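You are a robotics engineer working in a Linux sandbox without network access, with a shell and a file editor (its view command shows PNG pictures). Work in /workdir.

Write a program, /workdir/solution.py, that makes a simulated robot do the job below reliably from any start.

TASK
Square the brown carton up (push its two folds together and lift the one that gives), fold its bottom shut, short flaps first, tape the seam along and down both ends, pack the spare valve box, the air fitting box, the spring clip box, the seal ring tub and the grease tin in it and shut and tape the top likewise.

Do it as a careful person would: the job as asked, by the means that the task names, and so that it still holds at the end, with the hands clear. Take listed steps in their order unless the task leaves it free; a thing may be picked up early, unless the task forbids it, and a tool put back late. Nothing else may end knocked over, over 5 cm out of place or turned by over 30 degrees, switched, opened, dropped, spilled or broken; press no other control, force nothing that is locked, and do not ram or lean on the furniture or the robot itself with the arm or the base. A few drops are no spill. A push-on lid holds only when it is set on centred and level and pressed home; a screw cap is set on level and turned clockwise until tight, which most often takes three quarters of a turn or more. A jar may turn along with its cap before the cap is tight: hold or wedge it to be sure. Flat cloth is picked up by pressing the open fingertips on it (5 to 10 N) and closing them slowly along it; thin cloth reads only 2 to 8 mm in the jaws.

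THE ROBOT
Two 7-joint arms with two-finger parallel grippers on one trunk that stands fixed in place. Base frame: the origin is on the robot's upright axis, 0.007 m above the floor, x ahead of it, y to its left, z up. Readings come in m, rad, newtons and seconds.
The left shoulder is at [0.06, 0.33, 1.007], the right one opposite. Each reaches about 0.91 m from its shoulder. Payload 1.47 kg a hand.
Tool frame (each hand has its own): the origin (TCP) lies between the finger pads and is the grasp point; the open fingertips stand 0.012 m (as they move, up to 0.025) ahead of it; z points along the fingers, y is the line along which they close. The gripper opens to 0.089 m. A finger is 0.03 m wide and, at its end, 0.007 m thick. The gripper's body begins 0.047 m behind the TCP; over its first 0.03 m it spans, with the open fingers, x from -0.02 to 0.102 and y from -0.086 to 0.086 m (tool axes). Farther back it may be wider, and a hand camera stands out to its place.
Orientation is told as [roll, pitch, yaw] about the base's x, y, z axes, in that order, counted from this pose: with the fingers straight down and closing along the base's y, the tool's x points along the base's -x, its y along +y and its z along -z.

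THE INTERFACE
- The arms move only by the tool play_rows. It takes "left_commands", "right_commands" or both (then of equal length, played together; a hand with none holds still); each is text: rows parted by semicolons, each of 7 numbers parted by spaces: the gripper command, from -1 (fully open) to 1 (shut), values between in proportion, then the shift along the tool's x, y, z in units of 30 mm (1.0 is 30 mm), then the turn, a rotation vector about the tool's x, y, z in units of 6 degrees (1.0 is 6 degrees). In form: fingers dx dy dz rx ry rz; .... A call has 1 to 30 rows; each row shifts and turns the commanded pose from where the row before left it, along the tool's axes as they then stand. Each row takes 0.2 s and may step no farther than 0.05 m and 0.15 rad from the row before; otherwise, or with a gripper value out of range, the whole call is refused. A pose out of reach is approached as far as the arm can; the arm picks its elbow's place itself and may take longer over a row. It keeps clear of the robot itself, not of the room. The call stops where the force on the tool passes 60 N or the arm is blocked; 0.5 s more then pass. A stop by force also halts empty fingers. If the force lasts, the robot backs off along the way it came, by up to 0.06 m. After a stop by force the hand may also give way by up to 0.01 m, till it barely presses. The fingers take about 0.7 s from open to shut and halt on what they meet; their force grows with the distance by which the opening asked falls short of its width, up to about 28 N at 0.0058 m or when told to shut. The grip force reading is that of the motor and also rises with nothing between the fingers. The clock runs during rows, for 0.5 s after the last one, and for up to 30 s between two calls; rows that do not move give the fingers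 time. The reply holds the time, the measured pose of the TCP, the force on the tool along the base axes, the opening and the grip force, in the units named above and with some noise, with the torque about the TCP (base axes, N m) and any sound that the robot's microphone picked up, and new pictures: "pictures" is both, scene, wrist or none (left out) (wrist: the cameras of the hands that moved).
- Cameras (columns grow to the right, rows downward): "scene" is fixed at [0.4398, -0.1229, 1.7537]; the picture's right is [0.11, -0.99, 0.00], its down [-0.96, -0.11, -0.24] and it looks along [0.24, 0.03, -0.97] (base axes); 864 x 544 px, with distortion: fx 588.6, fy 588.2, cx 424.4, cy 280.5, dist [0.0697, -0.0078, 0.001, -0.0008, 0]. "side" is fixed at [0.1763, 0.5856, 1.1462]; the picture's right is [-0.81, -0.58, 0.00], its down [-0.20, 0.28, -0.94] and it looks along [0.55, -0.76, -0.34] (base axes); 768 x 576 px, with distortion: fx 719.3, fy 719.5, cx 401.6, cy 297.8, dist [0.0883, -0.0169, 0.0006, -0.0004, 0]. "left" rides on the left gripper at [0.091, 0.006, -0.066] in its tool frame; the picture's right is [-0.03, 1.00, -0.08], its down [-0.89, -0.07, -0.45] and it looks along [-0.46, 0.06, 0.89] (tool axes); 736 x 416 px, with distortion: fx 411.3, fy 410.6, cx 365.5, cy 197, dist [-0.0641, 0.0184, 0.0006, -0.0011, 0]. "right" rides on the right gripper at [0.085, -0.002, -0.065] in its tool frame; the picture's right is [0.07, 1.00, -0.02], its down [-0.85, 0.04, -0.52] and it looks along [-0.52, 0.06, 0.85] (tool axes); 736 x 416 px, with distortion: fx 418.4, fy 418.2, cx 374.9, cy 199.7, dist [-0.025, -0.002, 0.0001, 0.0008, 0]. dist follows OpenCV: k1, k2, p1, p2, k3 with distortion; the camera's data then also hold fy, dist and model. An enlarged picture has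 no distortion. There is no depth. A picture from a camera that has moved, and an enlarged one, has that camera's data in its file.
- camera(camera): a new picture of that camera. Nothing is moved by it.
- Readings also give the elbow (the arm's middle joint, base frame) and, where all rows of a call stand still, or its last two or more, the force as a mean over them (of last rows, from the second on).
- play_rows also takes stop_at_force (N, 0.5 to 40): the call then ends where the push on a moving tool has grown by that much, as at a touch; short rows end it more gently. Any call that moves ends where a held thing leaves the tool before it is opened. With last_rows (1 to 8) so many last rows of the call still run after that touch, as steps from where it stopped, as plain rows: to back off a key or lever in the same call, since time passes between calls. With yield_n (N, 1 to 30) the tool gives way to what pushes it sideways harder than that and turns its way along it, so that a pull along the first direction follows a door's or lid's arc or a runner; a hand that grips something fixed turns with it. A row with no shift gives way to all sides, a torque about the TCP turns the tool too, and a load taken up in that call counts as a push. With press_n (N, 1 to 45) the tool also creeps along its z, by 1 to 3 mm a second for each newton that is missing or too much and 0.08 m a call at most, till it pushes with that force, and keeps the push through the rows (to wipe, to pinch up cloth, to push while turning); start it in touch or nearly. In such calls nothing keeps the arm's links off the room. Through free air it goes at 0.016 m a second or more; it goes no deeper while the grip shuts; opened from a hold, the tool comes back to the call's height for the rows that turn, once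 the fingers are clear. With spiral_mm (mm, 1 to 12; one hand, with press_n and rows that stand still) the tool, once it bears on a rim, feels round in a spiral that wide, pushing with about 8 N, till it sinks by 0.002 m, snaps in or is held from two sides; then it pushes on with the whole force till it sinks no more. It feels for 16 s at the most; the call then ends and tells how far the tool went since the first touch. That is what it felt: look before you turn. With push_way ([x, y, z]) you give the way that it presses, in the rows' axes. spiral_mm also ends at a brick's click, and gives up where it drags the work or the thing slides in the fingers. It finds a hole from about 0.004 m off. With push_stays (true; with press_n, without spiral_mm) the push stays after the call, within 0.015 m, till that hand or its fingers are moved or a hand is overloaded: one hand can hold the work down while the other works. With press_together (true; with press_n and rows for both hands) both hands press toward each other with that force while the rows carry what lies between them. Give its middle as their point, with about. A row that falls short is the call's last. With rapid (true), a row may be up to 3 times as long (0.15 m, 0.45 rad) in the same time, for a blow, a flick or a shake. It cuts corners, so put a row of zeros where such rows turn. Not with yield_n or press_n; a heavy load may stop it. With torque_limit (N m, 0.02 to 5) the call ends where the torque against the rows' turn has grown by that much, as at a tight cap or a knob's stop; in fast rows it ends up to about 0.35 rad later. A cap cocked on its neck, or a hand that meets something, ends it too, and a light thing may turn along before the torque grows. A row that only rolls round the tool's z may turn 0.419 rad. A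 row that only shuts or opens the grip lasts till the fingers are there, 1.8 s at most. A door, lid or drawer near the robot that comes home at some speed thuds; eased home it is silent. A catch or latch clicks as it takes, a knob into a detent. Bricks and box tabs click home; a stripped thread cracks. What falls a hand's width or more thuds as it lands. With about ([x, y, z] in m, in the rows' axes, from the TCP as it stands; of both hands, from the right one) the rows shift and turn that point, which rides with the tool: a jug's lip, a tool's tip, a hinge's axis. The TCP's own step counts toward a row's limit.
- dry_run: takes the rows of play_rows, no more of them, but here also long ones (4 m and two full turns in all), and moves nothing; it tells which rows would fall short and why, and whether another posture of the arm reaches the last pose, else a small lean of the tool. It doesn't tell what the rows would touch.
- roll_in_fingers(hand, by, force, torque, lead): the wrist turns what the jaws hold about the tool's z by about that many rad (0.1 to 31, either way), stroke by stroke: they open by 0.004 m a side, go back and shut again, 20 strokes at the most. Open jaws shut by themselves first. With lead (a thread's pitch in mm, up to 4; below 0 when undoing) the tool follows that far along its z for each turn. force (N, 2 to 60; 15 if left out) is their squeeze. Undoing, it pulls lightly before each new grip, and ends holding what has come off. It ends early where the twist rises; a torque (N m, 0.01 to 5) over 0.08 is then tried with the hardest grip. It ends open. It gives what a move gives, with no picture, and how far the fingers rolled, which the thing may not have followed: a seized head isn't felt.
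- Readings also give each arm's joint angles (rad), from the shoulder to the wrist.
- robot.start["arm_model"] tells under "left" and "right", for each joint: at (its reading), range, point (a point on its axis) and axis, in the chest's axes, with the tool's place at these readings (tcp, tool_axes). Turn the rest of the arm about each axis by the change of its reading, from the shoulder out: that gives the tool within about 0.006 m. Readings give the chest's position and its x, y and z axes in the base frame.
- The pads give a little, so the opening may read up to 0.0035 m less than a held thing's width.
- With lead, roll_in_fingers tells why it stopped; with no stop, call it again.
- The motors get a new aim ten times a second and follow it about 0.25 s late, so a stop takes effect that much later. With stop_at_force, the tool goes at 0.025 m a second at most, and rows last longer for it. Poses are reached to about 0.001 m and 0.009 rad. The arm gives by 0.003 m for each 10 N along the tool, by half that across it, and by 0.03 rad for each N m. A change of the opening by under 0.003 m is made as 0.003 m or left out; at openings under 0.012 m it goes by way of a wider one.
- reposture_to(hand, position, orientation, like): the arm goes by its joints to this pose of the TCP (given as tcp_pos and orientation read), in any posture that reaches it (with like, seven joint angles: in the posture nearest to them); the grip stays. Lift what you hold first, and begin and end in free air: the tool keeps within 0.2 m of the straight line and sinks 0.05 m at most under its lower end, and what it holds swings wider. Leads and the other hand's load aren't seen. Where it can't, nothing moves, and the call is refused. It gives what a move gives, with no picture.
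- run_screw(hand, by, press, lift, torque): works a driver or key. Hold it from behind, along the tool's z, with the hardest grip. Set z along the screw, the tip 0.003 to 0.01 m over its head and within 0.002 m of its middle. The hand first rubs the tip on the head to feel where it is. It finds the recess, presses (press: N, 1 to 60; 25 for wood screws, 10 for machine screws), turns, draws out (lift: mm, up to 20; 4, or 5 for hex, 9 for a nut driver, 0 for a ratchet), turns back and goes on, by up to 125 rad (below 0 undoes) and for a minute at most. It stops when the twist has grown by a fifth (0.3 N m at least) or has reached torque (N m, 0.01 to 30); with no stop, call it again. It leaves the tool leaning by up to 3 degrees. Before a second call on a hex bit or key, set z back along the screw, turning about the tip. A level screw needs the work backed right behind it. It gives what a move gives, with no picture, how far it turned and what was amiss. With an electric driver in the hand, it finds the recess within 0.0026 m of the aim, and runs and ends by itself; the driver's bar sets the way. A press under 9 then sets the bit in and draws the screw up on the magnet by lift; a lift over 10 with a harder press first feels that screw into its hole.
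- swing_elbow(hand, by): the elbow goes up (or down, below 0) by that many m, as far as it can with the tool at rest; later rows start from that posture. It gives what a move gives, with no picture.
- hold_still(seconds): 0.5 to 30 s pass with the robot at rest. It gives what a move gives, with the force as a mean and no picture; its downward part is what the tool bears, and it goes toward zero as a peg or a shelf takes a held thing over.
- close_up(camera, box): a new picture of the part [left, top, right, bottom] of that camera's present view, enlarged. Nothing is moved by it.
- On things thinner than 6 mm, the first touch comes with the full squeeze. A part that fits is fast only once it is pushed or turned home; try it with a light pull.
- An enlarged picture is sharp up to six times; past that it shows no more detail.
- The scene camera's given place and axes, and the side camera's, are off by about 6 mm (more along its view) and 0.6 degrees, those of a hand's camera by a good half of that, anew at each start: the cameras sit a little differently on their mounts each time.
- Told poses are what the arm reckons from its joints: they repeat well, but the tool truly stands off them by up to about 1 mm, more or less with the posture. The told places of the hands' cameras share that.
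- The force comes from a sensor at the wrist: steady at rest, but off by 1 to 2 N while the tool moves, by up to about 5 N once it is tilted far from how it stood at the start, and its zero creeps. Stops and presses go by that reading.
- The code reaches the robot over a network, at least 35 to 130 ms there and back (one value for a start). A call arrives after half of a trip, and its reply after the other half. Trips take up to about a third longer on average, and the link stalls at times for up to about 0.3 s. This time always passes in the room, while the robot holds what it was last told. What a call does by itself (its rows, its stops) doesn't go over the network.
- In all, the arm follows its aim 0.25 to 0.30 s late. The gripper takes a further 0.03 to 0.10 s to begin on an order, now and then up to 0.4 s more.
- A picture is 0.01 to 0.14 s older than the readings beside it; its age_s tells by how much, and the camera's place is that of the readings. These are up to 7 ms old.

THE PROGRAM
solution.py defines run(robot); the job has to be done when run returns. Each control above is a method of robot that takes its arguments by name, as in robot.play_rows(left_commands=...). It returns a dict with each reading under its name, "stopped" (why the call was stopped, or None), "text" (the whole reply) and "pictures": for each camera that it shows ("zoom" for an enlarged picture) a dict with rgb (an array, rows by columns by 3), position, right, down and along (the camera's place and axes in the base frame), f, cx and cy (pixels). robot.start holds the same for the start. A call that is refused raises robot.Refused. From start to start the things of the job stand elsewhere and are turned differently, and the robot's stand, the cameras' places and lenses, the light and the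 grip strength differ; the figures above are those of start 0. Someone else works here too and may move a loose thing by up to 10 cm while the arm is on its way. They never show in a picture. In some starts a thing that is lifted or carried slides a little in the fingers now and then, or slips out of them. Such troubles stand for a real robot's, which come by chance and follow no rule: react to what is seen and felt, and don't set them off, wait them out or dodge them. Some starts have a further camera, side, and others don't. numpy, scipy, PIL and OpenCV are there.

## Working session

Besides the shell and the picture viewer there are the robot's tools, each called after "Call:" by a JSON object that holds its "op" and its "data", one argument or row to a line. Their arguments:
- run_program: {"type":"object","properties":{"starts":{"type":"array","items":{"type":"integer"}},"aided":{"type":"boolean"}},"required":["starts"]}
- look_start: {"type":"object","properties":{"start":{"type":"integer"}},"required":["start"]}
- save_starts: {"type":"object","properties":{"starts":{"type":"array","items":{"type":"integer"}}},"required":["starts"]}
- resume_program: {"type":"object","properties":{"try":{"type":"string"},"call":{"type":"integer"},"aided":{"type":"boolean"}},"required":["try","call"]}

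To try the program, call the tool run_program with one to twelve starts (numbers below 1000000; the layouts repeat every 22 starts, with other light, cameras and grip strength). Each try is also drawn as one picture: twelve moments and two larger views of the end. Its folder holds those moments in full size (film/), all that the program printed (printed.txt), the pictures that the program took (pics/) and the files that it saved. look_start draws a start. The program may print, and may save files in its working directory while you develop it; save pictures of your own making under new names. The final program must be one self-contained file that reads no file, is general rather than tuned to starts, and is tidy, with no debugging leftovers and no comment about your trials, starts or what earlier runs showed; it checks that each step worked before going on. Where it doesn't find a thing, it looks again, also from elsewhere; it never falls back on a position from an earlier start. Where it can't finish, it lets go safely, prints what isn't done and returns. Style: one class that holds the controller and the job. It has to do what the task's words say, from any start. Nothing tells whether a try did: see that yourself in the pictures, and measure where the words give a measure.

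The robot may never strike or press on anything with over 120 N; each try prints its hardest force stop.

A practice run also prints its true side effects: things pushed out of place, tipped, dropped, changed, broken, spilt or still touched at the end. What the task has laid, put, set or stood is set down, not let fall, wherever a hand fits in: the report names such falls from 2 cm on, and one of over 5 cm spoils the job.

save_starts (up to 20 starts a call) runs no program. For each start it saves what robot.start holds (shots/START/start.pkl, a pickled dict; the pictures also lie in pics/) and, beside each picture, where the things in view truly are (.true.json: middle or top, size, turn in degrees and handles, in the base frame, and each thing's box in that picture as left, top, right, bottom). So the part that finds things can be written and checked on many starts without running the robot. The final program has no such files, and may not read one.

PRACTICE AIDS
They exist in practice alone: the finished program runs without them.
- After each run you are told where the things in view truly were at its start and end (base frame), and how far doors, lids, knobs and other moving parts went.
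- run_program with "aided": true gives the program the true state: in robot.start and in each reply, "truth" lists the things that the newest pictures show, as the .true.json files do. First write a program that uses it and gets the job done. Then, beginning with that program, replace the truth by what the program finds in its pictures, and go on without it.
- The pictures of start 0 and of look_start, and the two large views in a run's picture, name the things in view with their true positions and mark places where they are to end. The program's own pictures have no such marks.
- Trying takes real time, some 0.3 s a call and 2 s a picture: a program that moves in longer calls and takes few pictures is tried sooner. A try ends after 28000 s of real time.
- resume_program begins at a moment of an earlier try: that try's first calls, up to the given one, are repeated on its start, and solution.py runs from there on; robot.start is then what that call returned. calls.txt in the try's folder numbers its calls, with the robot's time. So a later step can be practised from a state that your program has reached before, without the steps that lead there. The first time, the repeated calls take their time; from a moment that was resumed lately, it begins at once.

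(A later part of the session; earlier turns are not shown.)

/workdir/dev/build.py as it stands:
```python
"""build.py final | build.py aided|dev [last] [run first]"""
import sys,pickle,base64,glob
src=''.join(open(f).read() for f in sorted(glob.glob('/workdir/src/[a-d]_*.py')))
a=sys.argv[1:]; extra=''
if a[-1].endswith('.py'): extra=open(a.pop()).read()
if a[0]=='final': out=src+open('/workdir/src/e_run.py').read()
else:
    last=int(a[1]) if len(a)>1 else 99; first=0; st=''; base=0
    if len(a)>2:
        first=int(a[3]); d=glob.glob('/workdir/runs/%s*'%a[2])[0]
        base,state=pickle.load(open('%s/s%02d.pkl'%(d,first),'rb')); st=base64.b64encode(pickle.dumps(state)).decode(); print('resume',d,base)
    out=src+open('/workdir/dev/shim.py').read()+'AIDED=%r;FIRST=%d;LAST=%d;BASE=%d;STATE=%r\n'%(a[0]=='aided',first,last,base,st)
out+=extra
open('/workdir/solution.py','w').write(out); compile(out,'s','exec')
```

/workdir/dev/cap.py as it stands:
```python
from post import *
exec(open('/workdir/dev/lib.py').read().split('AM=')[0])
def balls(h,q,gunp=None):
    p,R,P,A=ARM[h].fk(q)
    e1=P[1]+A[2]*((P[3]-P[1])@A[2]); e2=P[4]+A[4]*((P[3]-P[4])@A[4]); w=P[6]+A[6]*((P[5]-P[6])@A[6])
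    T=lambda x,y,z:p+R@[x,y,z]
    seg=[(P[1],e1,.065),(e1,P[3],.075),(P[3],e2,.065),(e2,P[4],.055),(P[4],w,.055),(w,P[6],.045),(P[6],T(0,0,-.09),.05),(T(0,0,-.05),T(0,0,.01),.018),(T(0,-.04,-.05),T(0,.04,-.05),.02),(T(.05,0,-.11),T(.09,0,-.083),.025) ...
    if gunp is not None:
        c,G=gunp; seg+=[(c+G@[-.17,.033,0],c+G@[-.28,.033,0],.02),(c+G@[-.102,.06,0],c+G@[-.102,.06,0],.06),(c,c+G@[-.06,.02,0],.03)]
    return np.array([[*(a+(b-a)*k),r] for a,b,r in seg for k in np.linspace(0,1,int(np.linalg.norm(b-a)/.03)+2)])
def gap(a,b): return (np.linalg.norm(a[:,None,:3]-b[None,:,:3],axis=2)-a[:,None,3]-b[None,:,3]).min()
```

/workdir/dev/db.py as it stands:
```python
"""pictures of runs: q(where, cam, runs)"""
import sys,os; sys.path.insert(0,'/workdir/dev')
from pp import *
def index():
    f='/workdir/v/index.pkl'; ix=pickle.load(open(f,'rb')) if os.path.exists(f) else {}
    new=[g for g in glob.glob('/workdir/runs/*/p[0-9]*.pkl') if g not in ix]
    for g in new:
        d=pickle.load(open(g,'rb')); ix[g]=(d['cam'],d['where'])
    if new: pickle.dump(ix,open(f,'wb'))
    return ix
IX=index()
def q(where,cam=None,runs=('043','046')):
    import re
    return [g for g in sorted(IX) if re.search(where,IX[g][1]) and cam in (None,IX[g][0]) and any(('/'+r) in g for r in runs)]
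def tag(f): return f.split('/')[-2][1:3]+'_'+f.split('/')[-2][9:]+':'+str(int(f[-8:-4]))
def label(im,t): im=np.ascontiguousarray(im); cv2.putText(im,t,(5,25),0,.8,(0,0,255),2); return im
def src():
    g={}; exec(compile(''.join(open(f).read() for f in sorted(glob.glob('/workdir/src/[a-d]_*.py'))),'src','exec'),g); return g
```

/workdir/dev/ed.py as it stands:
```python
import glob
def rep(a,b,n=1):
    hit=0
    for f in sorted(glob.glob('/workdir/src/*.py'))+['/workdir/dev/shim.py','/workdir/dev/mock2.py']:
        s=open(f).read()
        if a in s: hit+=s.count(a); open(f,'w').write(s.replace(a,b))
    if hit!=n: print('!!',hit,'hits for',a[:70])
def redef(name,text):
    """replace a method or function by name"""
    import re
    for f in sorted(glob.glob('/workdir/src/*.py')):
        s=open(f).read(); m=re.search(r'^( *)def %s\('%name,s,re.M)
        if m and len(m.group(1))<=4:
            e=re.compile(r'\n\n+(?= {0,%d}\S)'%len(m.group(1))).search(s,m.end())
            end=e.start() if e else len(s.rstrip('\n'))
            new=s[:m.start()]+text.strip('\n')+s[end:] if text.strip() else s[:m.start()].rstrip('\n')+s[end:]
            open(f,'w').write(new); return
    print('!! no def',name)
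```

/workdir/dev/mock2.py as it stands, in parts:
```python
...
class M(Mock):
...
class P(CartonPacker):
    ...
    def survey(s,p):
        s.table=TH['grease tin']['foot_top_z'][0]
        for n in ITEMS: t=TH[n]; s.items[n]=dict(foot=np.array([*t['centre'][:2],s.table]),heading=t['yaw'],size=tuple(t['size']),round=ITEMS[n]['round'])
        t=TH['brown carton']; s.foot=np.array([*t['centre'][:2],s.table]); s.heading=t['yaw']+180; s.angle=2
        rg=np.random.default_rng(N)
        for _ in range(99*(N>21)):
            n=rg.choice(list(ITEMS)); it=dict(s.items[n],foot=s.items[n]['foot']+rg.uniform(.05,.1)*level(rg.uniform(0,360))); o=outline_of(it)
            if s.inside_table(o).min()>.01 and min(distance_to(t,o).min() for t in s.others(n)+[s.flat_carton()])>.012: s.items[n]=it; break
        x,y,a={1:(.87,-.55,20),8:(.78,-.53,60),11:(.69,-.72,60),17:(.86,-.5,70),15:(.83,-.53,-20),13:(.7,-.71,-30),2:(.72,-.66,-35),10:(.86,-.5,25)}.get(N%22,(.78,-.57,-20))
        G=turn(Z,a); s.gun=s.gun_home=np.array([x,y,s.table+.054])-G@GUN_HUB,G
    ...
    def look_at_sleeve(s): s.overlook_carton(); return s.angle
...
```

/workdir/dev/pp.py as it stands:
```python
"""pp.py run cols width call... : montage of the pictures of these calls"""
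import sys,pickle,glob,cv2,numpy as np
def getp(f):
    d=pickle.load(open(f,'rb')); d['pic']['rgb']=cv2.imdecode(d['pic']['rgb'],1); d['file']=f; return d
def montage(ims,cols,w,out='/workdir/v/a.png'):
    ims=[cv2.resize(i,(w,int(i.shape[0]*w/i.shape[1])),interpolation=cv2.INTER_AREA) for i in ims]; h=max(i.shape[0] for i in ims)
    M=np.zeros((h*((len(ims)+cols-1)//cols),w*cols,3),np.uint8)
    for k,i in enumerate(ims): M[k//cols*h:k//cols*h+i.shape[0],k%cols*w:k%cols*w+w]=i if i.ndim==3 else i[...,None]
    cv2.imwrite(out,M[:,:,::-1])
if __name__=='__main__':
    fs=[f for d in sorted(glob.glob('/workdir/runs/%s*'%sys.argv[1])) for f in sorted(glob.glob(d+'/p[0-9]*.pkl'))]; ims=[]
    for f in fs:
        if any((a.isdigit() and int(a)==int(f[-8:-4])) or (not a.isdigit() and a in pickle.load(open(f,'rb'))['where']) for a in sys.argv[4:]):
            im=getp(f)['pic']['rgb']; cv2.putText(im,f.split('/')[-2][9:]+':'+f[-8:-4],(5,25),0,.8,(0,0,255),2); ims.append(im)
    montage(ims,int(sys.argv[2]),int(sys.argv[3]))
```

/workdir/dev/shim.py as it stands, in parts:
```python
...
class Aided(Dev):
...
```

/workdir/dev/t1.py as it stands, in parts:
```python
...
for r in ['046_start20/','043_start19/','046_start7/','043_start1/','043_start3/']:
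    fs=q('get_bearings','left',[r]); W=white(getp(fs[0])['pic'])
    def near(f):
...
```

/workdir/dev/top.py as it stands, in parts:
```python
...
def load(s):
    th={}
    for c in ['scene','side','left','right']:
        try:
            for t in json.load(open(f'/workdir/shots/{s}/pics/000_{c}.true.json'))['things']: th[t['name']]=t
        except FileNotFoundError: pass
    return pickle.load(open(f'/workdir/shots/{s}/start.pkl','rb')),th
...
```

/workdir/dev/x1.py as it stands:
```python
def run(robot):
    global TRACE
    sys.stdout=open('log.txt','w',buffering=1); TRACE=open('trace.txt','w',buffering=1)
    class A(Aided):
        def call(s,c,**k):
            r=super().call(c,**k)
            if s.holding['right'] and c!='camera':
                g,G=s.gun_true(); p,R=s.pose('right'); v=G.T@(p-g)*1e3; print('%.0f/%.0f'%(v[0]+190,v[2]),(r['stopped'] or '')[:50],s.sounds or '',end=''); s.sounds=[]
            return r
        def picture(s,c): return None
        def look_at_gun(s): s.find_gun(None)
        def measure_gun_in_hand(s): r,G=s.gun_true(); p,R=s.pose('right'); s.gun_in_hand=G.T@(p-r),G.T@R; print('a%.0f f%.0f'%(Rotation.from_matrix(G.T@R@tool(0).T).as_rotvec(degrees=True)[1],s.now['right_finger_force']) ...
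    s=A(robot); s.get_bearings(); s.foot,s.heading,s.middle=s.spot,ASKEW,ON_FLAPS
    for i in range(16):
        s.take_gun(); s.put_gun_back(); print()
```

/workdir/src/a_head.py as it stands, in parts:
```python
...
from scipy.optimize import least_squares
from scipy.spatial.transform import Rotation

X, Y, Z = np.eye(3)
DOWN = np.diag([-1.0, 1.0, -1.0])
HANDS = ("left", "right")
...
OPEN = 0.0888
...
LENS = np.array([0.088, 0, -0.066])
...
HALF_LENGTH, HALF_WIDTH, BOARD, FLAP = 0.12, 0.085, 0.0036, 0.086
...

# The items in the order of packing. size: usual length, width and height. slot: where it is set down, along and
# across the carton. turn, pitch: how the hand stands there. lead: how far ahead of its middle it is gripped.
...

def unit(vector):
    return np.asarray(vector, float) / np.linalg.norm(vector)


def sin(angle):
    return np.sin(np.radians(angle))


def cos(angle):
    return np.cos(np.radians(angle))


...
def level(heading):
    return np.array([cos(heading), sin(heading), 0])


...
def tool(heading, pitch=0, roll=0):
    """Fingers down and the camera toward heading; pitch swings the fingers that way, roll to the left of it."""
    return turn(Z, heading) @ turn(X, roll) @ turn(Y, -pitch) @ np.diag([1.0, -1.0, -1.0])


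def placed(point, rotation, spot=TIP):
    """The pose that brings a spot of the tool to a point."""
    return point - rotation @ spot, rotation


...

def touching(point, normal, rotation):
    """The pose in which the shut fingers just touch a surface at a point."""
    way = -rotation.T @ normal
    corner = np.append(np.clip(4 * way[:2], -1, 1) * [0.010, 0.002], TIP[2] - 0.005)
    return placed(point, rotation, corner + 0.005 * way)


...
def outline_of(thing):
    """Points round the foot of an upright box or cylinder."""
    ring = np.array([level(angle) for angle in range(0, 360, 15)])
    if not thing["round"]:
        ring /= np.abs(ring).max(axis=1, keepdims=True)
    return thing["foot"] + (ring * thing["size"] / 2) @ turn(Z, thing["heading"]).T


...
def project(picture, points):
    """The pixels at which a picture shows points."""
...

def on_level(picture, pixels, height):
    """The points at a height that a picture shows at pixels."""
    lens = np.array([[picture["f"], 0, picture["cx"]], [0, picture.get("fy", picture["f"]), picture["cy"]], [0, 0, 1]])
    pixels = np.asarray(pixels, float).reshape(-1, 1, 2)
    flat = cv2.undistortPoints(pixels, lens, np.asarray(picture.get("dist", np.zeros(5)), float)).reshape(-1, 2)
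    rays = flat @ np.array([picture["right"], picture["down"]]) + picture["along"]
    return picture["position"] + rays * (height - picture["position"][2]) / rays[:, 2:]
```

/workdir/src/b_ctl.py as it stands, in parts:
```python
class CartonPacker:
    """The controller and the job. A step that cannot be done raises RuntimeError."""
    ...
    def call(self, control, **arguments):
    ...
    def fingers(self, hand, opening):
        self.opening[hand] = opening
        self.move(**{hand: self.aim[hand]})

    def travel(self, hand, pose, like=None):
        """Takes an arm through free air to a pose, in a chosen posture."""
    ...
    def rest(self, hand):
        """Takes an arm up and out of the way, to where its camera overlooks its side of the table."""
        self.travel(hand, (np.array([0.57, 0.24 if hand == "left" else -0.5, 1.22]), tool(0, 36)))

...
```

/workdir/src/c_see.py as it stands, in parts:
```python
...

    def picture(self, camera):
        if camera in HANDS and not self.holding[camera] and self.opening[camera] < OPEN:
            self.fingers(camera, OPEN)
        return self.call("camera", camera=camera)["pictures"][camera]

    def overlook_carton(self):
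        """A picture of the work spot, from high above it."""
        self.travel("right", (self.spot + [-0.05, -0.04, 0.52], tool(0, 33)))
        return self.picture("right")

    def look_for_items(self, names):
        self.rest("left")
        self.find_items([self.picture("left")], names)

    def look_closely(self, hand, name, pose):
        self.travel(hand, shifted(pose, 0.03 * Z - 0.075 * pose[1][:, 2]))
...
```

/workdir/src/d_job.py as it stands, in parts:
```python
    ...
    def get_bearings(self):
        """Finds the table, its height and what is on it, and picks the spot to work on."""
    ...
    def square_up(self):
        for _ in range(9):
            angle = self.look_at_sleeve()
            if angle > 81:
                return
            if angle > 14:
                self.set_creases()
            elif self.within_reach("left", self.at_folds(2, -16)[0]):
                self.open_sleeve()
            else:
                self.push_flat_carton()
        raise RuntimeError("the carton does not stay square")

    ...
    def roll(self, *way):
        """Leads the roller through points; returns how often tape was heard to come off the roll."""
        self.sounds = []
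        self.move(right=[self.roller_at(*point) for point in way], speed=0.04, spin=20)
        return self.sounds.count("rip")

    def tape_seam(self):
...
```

View /workdir/v/a.png

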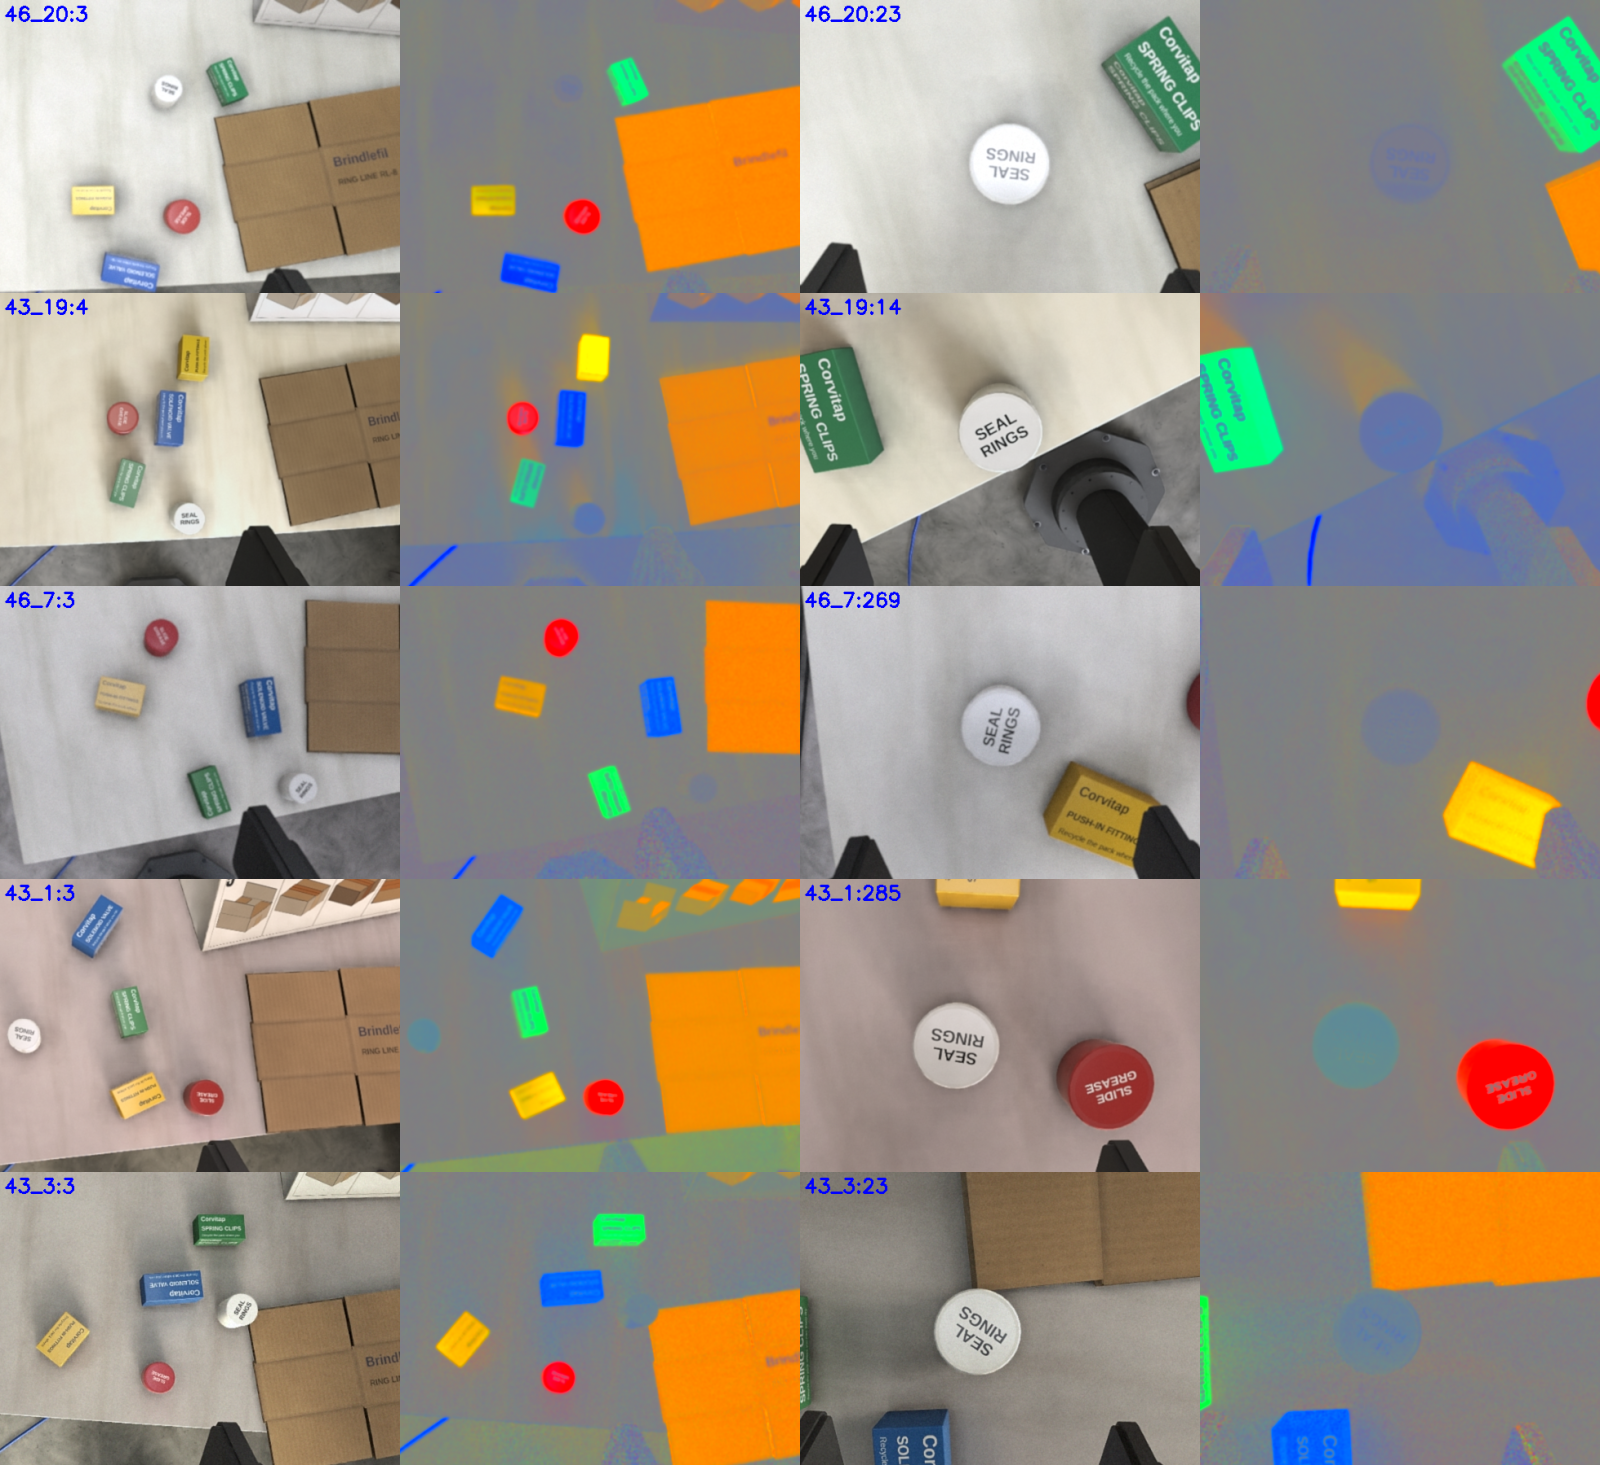

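```bash
cd /workdir && cp -r src v/src_046 && python3 - <<'E'
import sys; sys.path.insert(0,'dev')
from ed import *
open('src/a_head.py','a').write('''

def sample(picture, pixels):
    """The colours at a grid of pixels, with the table's colour as white."""
    return cv2.remap(picture["balanced"], pixels.astype(np.float32), None, cv2.INTER_LINEAR,
                     borderMode=cv2.BORDER_REPLICATE)


def in_view(picture, pixels, margin=3):
    return np.all((pixels > margin) & (pixels < np.array(picture["rgb"].shape[1::-1]) - 1 - margin), axis=-1)


def coloured(colours, hues, saturation):
    """Which of a grid of colours lie in a range of hues and are saturated enough."""
    hue, strength, value = cv2.split(cv2.cvtColor(colours, cv2.COLOR_RGB2HSV))
    return ((hue - hues[0]) % 360 < hues[1] - hues[0]) & (strength > saturation) & (strength * value > 0.05)


def patches(picture, hues, saturation):
    """The outlines of the patches of a colour, the largest first."""
    mask = coloured(picture["balanced"], hues, saturation).astype(np.uint8)
    mask = cv2.morphologyEx(cv2.morphologyEx(mask, cv2.MORPH_CLOSE, np.ones((3, 3))), cv2.MORPH_OPEN, np.ones((3, 3)))
    outlines = cv2.findContours(mask, cv2.RETR_EXTERNAL, cv2.CHAIN_APPROX_NONE)[0]
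    return [sharpened(picture, outline[:, 0].astype(float))
            for outline in sorted(outlines, key=cv2.contourArea, reverse=True) if cv2.contourArea(outline) > 150]


def sharpened(picture, outline, reach=3):
    """The points of an outline, each moved to the sharpest edge near it; those on the picture's border are left out."""
    normals = (np.roll(outline, 3, axis=0) - np.roll(outline, -3, axis=0))[:, ::-1] * [1, -1]
    normals /= np.linalg.norm(normals, axis=1, keepdims=True) + 1e-9
    lines = outline[:, None] + np.arange(-reach, reach + 0.1, 0.2)[:, None] * normals[:, None]
    steps = sample(picture, lines + 0.7 * normals[:, None]) - sample(picture, lines - 0.7 * normals[:, None])
    return lines[np.arange(len(outline)), np.linalg.norm(steps, axis=2).argmax(axis=1)][in_view(picture, outline)]


def corners_of(thing):
    """Points that span an upright box or cylinder."""
    foot = outline_of(thing) if thing["round"] else outline_of(thing)[3::6]
    return np.vstack([foot, foot + thing["size"][2] * Z])


def silhouette(picture, corners):
    """The polygon as which a picture, once rid of its distortion, shows a convex body."""
    pixels = project({**picture, "dist": np.zeros(5)}, corners)
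    return pixels[cv2.convexHull(pixels.astype(np.float32), returnPoints=False)[:, 0]]


def fit_shape(sights, shape, guesses, spread):
    """Fits a convex body to outlines, each given with its picture.

    shape turns numbers into the body's corners; they are sought about each of the guesses, give or take spread.
    Returns the best numbers, and the share of the body's silhouette that the first outline bears out.
    """
    sights = [(picture, project({**picture, "dist": np.zeros(5)}, picture["position"] + rays(picture, outline)))
              for picture, outline in sights if len(outline)]

    def misses(numbers, guess, slack):
        terms = [0.5 * (numbers - guess) / spread]
        for picture, outline in sights:
            polygon = silhouette(picture, shape(*numbers))
            normals = (np.roll(polygon, -1, axis=0) - polygon)[:, ::-1] * [1, -1]
            normals /= np.linalg.norm(normals, axis=1, keepdims=True)
            gaps = np.max(outline @ normals.T - np.sum(polygon * normals, axis=1), axis=1)
            terms.append(gaps / np.hypot(slack, gaps))
        return np.concatenate(terms)

    def fit(guess):
        numbers = np.array(guess, float)
        for slack in (25, 6, 1.5):
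            numbers = least_squares(misses, numbers, args=(guess, slack), x_scale=spread, max_nfev=25).x
        polygon = silhouette(sights[0][0], shape(*numbers))
        rim = np.vstack([np.linspace(a, b, int(np.linalg.norm(b - a)) + 1)
                         for a, b in zip(polygon, np.roll(polygon, 1, axis=0))])
        gaps = KDTree(sights[0][1]).query(rim)[0]
        return numbers, np.mean(np.exp(-(gaps / (2.5 + len(rim) / 500)) ** 2))

    return max(map(fit, guesses), key=lambda result: result[1]) if sights else (guesses[0], 0)
''')
redef('on_level','''
def rays(picture, pixels):
    """The directions in which a picture's pixels look."""
    lens = np.array([[picture["f"], 0, picture["cx"]], [0, picture.get("fy", picture["f"]), picture["cy"]], [0, 0, 1]])
    pixels = np.asarray(pixels, float).reshape(-1, 1, 2)
    flat = cv2.undistortPoints(pixels, lens, np.asarray(picture.get("dist", np.zeros(5)), float)).reshape(-1, 2)
    return flat @ np.array([picture["right"], picture["down"]]) + picture["along"]


def on_level(picture, pixels, height):
    """The points at a height that a picture shows at pixels."""
    ways = rays(picture, pixels)
    return picture["position"] + ways * (height - picture["position"][2]) / ways[:, 2:]
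''')
rep("from scipy.spatial.transform import Rotation\n\nX","from scipy.spatial import KDTree\nfrom scipy.spatial.transform import Rotation\n\nX")
E
cat > dev/vt.py <<'E'
"""offline harness for the vision"""
import sys,json,time; sys.path.insert(0,'/workdir/dev')
from db import *
G_=src(); globals().update({k:v for k,v in G_.items() if not k.startswith('__')})
np.set_printoptions(precision=2,suppress=True,linewidth=220)
J=lambda v,k=1:'['+' '.join('%.*f'%(k,x) for x in v)+']'
def white(p):
    P=np.array([(x,y,.76) for x in np.arange(.55,.85,.01) for y in np.arange(-.65,.3,.01)]); uv=project(p,P).round().astype(int)
    ok=(uv>=0).all(1)&(uv<p['rgb'].shape[1::-1]).all(1); c=p['rgb'][uv[ok,1],uv[ok,0]]; m=c.min(1)
    return np.median(c[m>=.85*np.percentile(m,85)],0)
WH={};TAB={}
def get(f):
    d=getp(f); r=f.split('/')[-2]+'/'; k=(r,d['cam'])
    if k not in WH: WH[k]=white(getp(q('',d['cam'],[r])[0])['pic'])
    d['pic']['balanced']=cv2.GaussianBlur((d['pic']['rgb']/WH[k]).astype(np.float32),(0,0),.8)
    d['T']={t['name']:t for t in d['truth'] or []}
    if r not in TAB: TAB[r]=pickle.load(open('/workdir/runs/'+r+'s01.pkl','rb'))[1]
    s=CartonPacker.__new__(CartonPacker); s.__dict__.update(d['state']); s.table=TAB[r]['table']; s.edges=TAB[r]['edges']; s.spot=TAB[r]['spot']; d['s']=s
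    return d
def draw(p,P,c=(0,255,255),im=None):
    im=p['rgb'].copy() if im is None else im
    u=project(p,P); h=u[cv2.convexHull(u.astype(np.float32),returnPoints=False)[:,0]]
    cv2.polylines(im,[(h*16).astype(np.int32)],True,c,1,cv2.LINE_AA,4); return im
def dots(im,u,c=(255,0,255)):
    u=np.round(u).astype(int); ok=(u>=0).all(1)&(u<im.shape[1::-1]).all(1); im[u[ok,1],u[ok,0]]=c; return im
E
cat > dev/t2.py <<'E'
from vt import *
def sleeve(s,x,y,heading,angle,a=.1355,dl=0,dr=0):
    foot=np.array([x,y,s.table]); u,v=level(heading),level(heading-90); up=2*HALF_WIDTH*(sin(angle)*Z-cos(angle)*u)
    return np.array([foot+e*(HALF_LENGTH+BOARD*sin(angle)+dl)*u+w*a*v+top*(up+BOARD*Z)+BOARD*Z for e in (1,-1) for w in (1,-1) for top in (0,1)])
for r in sorted({f.split('/')[-2] for f in q('bearings')}):
    out=r
    for f in q('bearings','right',[r+'/'])[:1]+q('look_at_sleeve','right',[r+'/'])[:1]:
        d=get(f); p=d['pic']; t=d['T']['brown carton']; s=d['s']; t0=time.time()
        o=np.vstack(patches(p,(15,42),.2)); g=[*t['centre'][:2],t['yaw']+180,.1355,0]
        n,ql=fit_shape([(p,o)],lambda x,y,h,a,dl:sleeve(s,x,y,h,2,a,dl),[g],[.02,.02,10,.01,.01])
        out+=' | %s q%.2f t%.2f dz %.1f'%(J((n-g)*[1e3,1e3,1,1e3,1e3]),ql,time.time()-t0,(s.table-t['foot_top_z'][0])*1e3)
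    print(out)
E
cd dev && python3 t2.py
```

```text
043_start1 | [2.3 -6.4 -0.1 -1.1 -1.8] q0.88 t0.11 dz 1.0 | [2.5 0.8 -0.1 -0.6 -4.9] q0.92 t0.05 dz 1.0
043_start13 | [3.9 8.9 0.1 1.2 -1.0] q0.92 t0.05 dz 0.8 | [3.7 8.6 0.1 1.0 -3.0] q0.95 t0.04 dz 0.8
043_start14 | [-2.7 -1.4 -0.1 1.3 -1.3] q0.89 t0.09 dz 0.4 | [0.4 -2.8 -0.0 1.5 -1.6] q0.95 t0.05 dz 0.4
043_start17 | [4.1 0.9 -0.4 -0.6 -0.2] q0.89 t0.09 dz 2.1 | [3.3 6.1 -0.3 -0.7 -4.7] q0.91 t0.06 dz 2.1
043_start19 | [0.1 -0.8 0.7 0.7 -1.2] q0.95 t0.08 dz 0.7 | [2.4 0.2 0.6 0.9 -2.8] q0.94 t0.05 dz 0.7
043_start2 | [1.8 -2.2 0.4 1.2 0.0] q0.95 t0.06 dz 1.3 | [4.0 -2.3 0.4 1.3 -2.3] q0.94 t0.04 dz 1.3
043_start3 | [7.4 -2.6 0.3 -0.8 -4.0] q0.85 t0.06 dz 1.5 | [7.3 0.4 0.2 -0.7 -4.9] q0.90 t0.04 dz 1.5
043_start5 | [0.9 2.3 -0.3 1.4 1.5] q0.92 t0.07 dz -0.1 | [-0.2 4.9 -0.4 0.6 -3.5] q0.89 t0.06 dz -0.1
043_start8 | [1.4 -4.4 0.3 1.6 -2.1] q0.71 t0.07 dz 0.7 | [1.3 -6.9 0.5 1.8 -1.1] q0.94 t0.06 dz 0.7
043_start9 | [2.0 -3.1 0.4 -0.3 -3.1] q0.94 t0.07 dz 0.4 | [3.8 0.9 0.4 -0.1 -4.3] q0.94 t0.04 dz 0.4
046_start11 | [3.3 -2.4 -0.3 0.8 -2.2] q0.90 t0.07 dz 1.3 | [4.4 -2.9 -0.3 0.9 -2.1] q0.94 t0.06 dz 1.3
046_start13 | [3.9 8.9 0.1 1.2 -1.1] q0.92 t0.06 dz 1.0 | [3.7 8.2 0.1 0.8 -3.2] q0.95 t0.04 dz 1.0
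046_start14 | [-2.7 -1.2 -0.1 1.3 -1.5] q0.89 t0.08 dz 0.3 | [0.7 -3.0 -0.0 1.4 -1.6] q0.93 t0.05 dz 0.3
046_start17 | [4.0 1.2 -0.3 -0.5 -0.4] q0.88 t0.07 dz 2.1 | [3.1 6.3 -0.4 -0.9 -4.8] q0.92 t0.06 dz 2.1
046_start20 | [-2.3 11.9 0.3 3.1 4.0] q0.91 t0.06 dz 0.9 | [-1.8 7.0 0.4 2.1 -0.8] q0.94 t0.04 dz 0.9
046_start5 | [1.0 2.4 -0.4 1.4 1.7] q0.92 t0.06 dz -0.3 | [0.7 1.7 -0.4 0.7 -3.2] q0.90 t0.05 dz -0.3
046_start7 | [4.8 -2.7 0.1 0.3 -1.0] q0.96 t0.06 dz 0.3 | [5.4 0.3 0.0 0.9 -3.1] q0.95 t0.06 dz 0.3
046_start8 | [1.7 -5.9 0.3 1.6 -3.8] q0.70 t0.06 dz 0.6 | [1.2 -7.1 0.5 1.8 -1.1] q0.94 t0.05 dz 0.6
```

```bash
cd /workdir && python3 - <<'E'
import sys; sys.path.insert(0,'dev')
from ed import *
rep('''def touching(point, normal''','''def viewing(point, heading, slant, distance):
    """The pose in which a hand's camera looks at a point from a distance; slant counts from straight down."""
    return placed(point + distance * (cos(slant) * Z - sin(slant) * level(heading)), tool(heading, slant + 31), LENS)


def touching(point, normal''')
s=open('src/a_head.py').read()
a=s.index('# The items in the order'); b=s.index('def unit')
s=s[:a]+'''# Colours: a range of hues and the least saturation, in a picture that is balanced to show the table white.
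BROWN, RED = ((15, 43), 0.22), ((-25, 14), 0.18)
YELLOW, GREEN, BLUE = ((38, 70), 0.15), ((100, 190), 0.11), ((200, 245), 0.25)

# The items in the order of packing. size: usual length, width and height. slot: where it is set down, along and
# across the carton. turn, pitch: how the hand stands there. lead: how far ahead of its middle it is gripped.
# sweep: whether it is then pushed over to the wall, where the open hand does not fit.
ITEMS = {
    "spare valve box": dict(size=(0.095, 0.046, 0.038), round=False, colour=BLUE,
                            slot=(0.054, -0.002), turn=0, pitch=4, lead=0.014, sweep=True),
    "spring clip box": dict(size=(0.080, 0.044, 0.030), round=False, colour=GREEN,
                            slot=(-0.057, -0.002), turn=0, pitch=23, lead=-0.020, sweep=True),
    "seal ring tub": dict(size=(0.050, 0.050, 0.040), round=True, colour=None,
                          slot=(0.011, 0.007), turn=47, pitch=19, lead=0, sweep=False),
    "air fitting box": dict(size=(0.075, 0.050, 0.034), round=False, colour=YELLOW,
                            slot=(-0.064, 0.032), turn=34, pitch=30, lead=-0.012, sweep=False),
    "grease tin": dict(size=(0.052, 0.052, 0.032), round=True, colour=RED,
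                       slot=(0.074, 0.015), turn=-33, pitch=-14, lead=0, sweep=False),
}


'''+s[b:]
open('src/a_head.py','w').write(s)
rep("        self.sounds = []\n        self.table","""        self.sounds = []
        self.whites = {}  # the table's colour in each camera
        self.mounts = {hand: np.zeros(6) for hand in HANDS}  # the shift and turn by which each camera is off
        self.table""")
rep('np.array([0.57, 0.24 if hand == "left" else -0.5, 1.22]), tool(0, 36)','np.array([0.52, 0.24 if hand == "left" else -0.47, 1.27]), tool(0, 37)')
redef('picture','''
    def picture(self, camera):
        if camera in HANDS and not self.holding[camera] and self.opening[camera] < OPEN:
            self.fingers(camera, OPEN)
        picture = self.call("camera", camera=camera)["pictures"][camera]
        if camera not in self.whites:
            pixels = project(picture, np.array([(x, y, self.table) for x in np.arange(0.55, 0.85, 0.01)
                                                for y in np.arange(-0.65, 0.3, 0.01)]))
            columns, rows = pixels[in_view(picture, pixels)].astype(int).T
            colours = picture["rgb"][rows, columns]
            paleness = colours.min(axis=1)
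            self.whites[camera] = np.median(colours[paleness >= 0.85 * np.percentile(paleness, 85)], axis=0)
        balanced = cv2.GaussianBlur((picture["rgb"] / self.whites[camera]).astype(np.float32), (0, 0), 0.8)
        return remounted(dict(picture, balanced=balanced), self.mounts.get(camera, np.zeros(6)))
''')
rep('''def sample(picture, pixels)''','''def remounted(picture, error):
    """A picture with its camera shifted and turned (in rad) along its own axes."""
    axes = np.array([picture["right"], picture["down"], picture["along"]])
    right, down, along = Rotation.from_rotvec(error[3:]).as_matrix() @ axes
    return dict(picture, position=picture["position"] + error[:3] @ axes, right=right, down=down, along=along)


def sample(picture, pixels)''')
E
cat > dev/g2.py <<'E'
VIEWS=[(60,0,.42),(-60,0,.42),(0,30,.33),(0,-20,.36),(45,25,.5),(-45,25,.5),(0,0,.3)]
def probe(s):
    s.get_bearings()
    for hand,y in (('left',.12),('right',-.42)):
        def calib():
            s.picture(hand)
            for v in VIEWS:
                try: s.travel(hand,viewing(np.array([.64,y,s.table]),*v)); s.picture(hand)
                except RuntimeError as e: print('!',hand,v,e)
            s.rest(hand)
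        calib()
    s.look_at_sleeve()
Aided.steps=lambda s:[('probe',lambda:probe(s)),('none',lambda:0)]
E
cat dev/mock2.py
```

```text
"""kinematic dry run of the whole job on saved layouts: mock2.py starts..."""
import sys,time,glob,os,traceback; sys.path.insert(0,'/workdir/dev')
from mock import Mock,load,np
from cap import balls,gap
exec(''.join(open(f).read() for f in sorted(glob.glob('/workdir/src/[a-d]_*.py'))))
# front edge x at y=0, slope deg, left edge y at x=.6
E={0:(.495,2,.47),1:(.52,5,.47),2:(.485,-4,.40),3:(.49,0,.42),4:(.495,0,.44),5:(.545,-2,.42),6:(.485,3,.45),7:(.48,5,.36),8:(.475,3,.5),9:(.51,-4,.38),10:(.50,7,.45),11:(.495,-5,.30),12:(.48,5,.46),13:(.485,-6,.35),14:(.465,-6,.37),15:(.51,6,.5),16:(.495,-4,.48),17:(.53,4,.49),18:(.48,1,.44),19:(.525,3,.45),20:(.485,7,.48),21:(.48,4,.44)}
class M(Mock):
    worst=(9,); marg=(9,)
    def check(s):
        w='<'.join('%s:%d'%(f.name,f.lineno) for f in traceback.extract_stack()[::-1] if f.name not in('check','play_rows','reposture_to','call','move','shift','move_pairs','reposture','travel'))[:50]
        s.worst=min(s.worst,(round(gap(balls('left',s.q['left']),balls('right',s.q['right'])),3),w)); s.marg=min(s.marg,*[(round(s.A[h].margin(s.q[h]),2),h,w) for h in s.q])
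    def play_rows(s,**k):
        r=super().play_rows(**k); s.check()
        if 'reach' in r['text']: print('   ',r['text'])
        return r
    def reposture_to(s,**k): r=super().reposture_to(**k); s.t+=3; s.check(); return r
class P(CartonPacker):
    def picture(s,c): return None
    def find_edges(s,p): x,a,y=np.add(E[N%22],np.random.default_rng(N).normal(0,1,3)*[.008,1,.012]*(N>21)); s.edges=[(level(a),x*cos(a)),(level(a-90),level(a-90)@[.6,y,0])]
    def survey(s,p):
        s.table=TH['grease tin']['foot_top_z'][0]
        for n in ITEMS: t=TH[n]; s.items[n]=dict(foot=np.array([*t['centre'][:2],s.table]),heading=t['yaw'],size=tuple(t['size']),round=ITEMS[n]['round'])
        t=TH['brown carton']; s.foot=np.array([*t['centre'][:2],s.table]); s.heading=t['yaw']+180; s.angle=2
        rg=np.random.default_rng(N)
        for _ in range(99*(N>21)):
            n=rg.choice(list(ITEMS)); it=dict(s.items[n],foot=s.items[n]['foot']+rg.uniform(.05,.1)*level(rg.uniform(0,360))); o=outline_of(it)
            if s.inside_table(o).min()>.01 and min(distance_to(t,o).min() for t in s.others(n)+[s.flat_carton()])>.012: s.items[n]=it; break
        x,y,a={1:(.87,-.55,20),8:(.78,-.53,60),11:(.69,-.72,60),17:(.86,-.5,70),15:(.83,-.53,-20),13:(.7,-.71,-30),2:(.72,-.66,-35),10:(.86,-.5,25)}.get(N%22,(.78,-.57,-20))
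        G=turn(Z,a); s.gun=s.gun_home=np.array([x,y,s.table+.054])-G@GUN_HUB,G
    def find_items(s,p,n): pass
    def find_sleeve(s,p): return s.angle
    def find_carton(s,*a,**k): pass
    def look_at_sleeve(s): s.overlook_carton(); return s.angle
    def look_at_carton(s,*a,**k): s.overlook_carton()
    def look_at_gun(s): s.rest('right')
    def gun_is_still_there(s): return True
    def look_for_items(s,*a): s.rest('left')
    def look_closely(s,h,name,pose): s.travel(h, shifted(pose, 0.03 * Z - 0.075 * pose[1][:, 2])); return True
    def find_gun(s,p): pass
    def note_gun_in_hand(s): pass
    def measure_gun_in_hand(s): s.gun_in_hand=np.array([-.193,.033,-.001]),tool(0,46); return True
    def has_hold(s,h): return True
    def push_flat_carton(s):
        super().push_flat_carton(); p,R=s.aim['right']; s.heading=(heading_of(R[:,0])+180)%360; s.foot=(p+.01*Y+.308*level(s.heading))*[1,1,0]+s.table*Z; s.parks+=100
    def open_sleeve(s): super().open_sleeve(); s.angle=29
    def set_creases(s): super().set_creases(); s.angle=85
    def pull(s,n,pt): print('pull',n.split()[1],round(np.linalg.norm(pt-s.items[n]['foot']),2),end=' '); super().pull(n,pt); s.items[n]['foot']=pt
    def park(s,n,p,pi): s.parks+=1; super().park(n,p,pi)
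    def pull_gun(s): print('pullgun',end=' '); super().pull_gun(); G=turn(Z,-25)@s.gun[1]; s.gun=s.gun[0]+(s.gun[1]-G)@[-.08,.05,0],G
    def shift(s,h,*a,**k):
        if 'stop_at_force' in k: super().shift(h,a[0]*.45); return True
        return super().shift(h,*a,**k)
    def bear_on_wall(s,end,h,sl): s.move(right=s.roller_at(end*.126,h,sl)); return end*.126
    def force(s,h): s.k+=1; return level(s.heading)*s.k*(3 if h=='left' else -3)
    def hold_seam(s): pass
    def grip(s,i): s.holding['left']=True
    def roll(s,*w): super().roll(*w); s.sounds=['snap','rip']; return 9
for N in map(int,sys.argv[2:]):
    m=M(N%22); TH=load(N%22)[1]; s=P(m); s.k=0; s.parks=0; t0=time.time()
    try:
        for name,step in s.steps()[:int(sys.argv[1])]: step()
        print(N,'ok',end=' ')
    except RuntimeError as e: print(N,'FAIL',name,e,['%s:%d'%(f.name,f.lineno) for f in traceback.extract_tb(e.__traceback__)][1:5],end=' ')
    print('t %.0f cpu %.0f parks'%(m.t,time.time()-t0),s.parks,*m.worst[:2 if m.worst[0]<.005 else 1],*m.marg[:3 if m.marg[0]<.12 else 1])
```

```bash
cd /workdir && (sed '/^for N in map/,$d' dev/mock2.py; cat <<'E'
N=0; m=M(0); TH=load(0)[1]; s=P(m)
for h in HANDS: s.rest(h)
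for hand,y in (('left',.12),('right',-.42)):
    for v in [(60,0,.42),(-60,0,.42),(0,30,.33),(0,-20,.36),(45,25,.5),(-45,25,.5),(0,0,.3)]:
        m.worst=m.marg=(9,)
        try: s.travel(hand,viewing(np.array([.64,y,.76]),*v)); print(hand,v,s.aim[hand][0].round(2),m.worst[0],m.marg[0])
        except RuntimeError as e: print('!',hand,v,e)
    s.rest(hand)
E
) > dev/x1.py && python3 dev/x1.py && python3 dev/build.py aided dev/g2.py
```

```text
left (60, 0, 0.42) [0.62 0.08 1.08] 0.335 1.18
left (-60, 0, 0.42) [0.62 0.16 1.08] 0.483 1.39
left (0, 30, 0.33) [0.49 0.12 0.94] 0.38 0.58
left (0, -20, 0.36) [0.69 0.12 1.02] 0.468 1.28
left (45, 25, 0.5) [ 0.49 -0.03  1.1 ] 0.203 1.17
left (-45, 25, 0.5) [0.49 0.27 1.1 ] 0.491 0.66
left (0, 0, 0.3) [0.6  0.12 0.96] 0.463 1.02
right (60, 0, 0.42) [ 0.62 -0.46  1.08] 0.53 1.33
right (-60, 0, 0.42) [ 0.62 -0.38  1.08] 0.404 1.33
right (0, 30, 0.33) [ 0.49 -0.42  0.94] 0.53 0.19
right (0, -20, 0.36) [ 0.69 -0.42  1.02] 0.507 1.33
right (45, 25, 0.5) [ 0.49 -0.57  1.1 ] 0.517 1.14
right (-45, 25, 0.5) [ 0.49 -0.27  1.1 ] 0.29 0.82
right (0, 0, 0.3) [ 0.6  -0.42  0.96] 0.511 0.85
```

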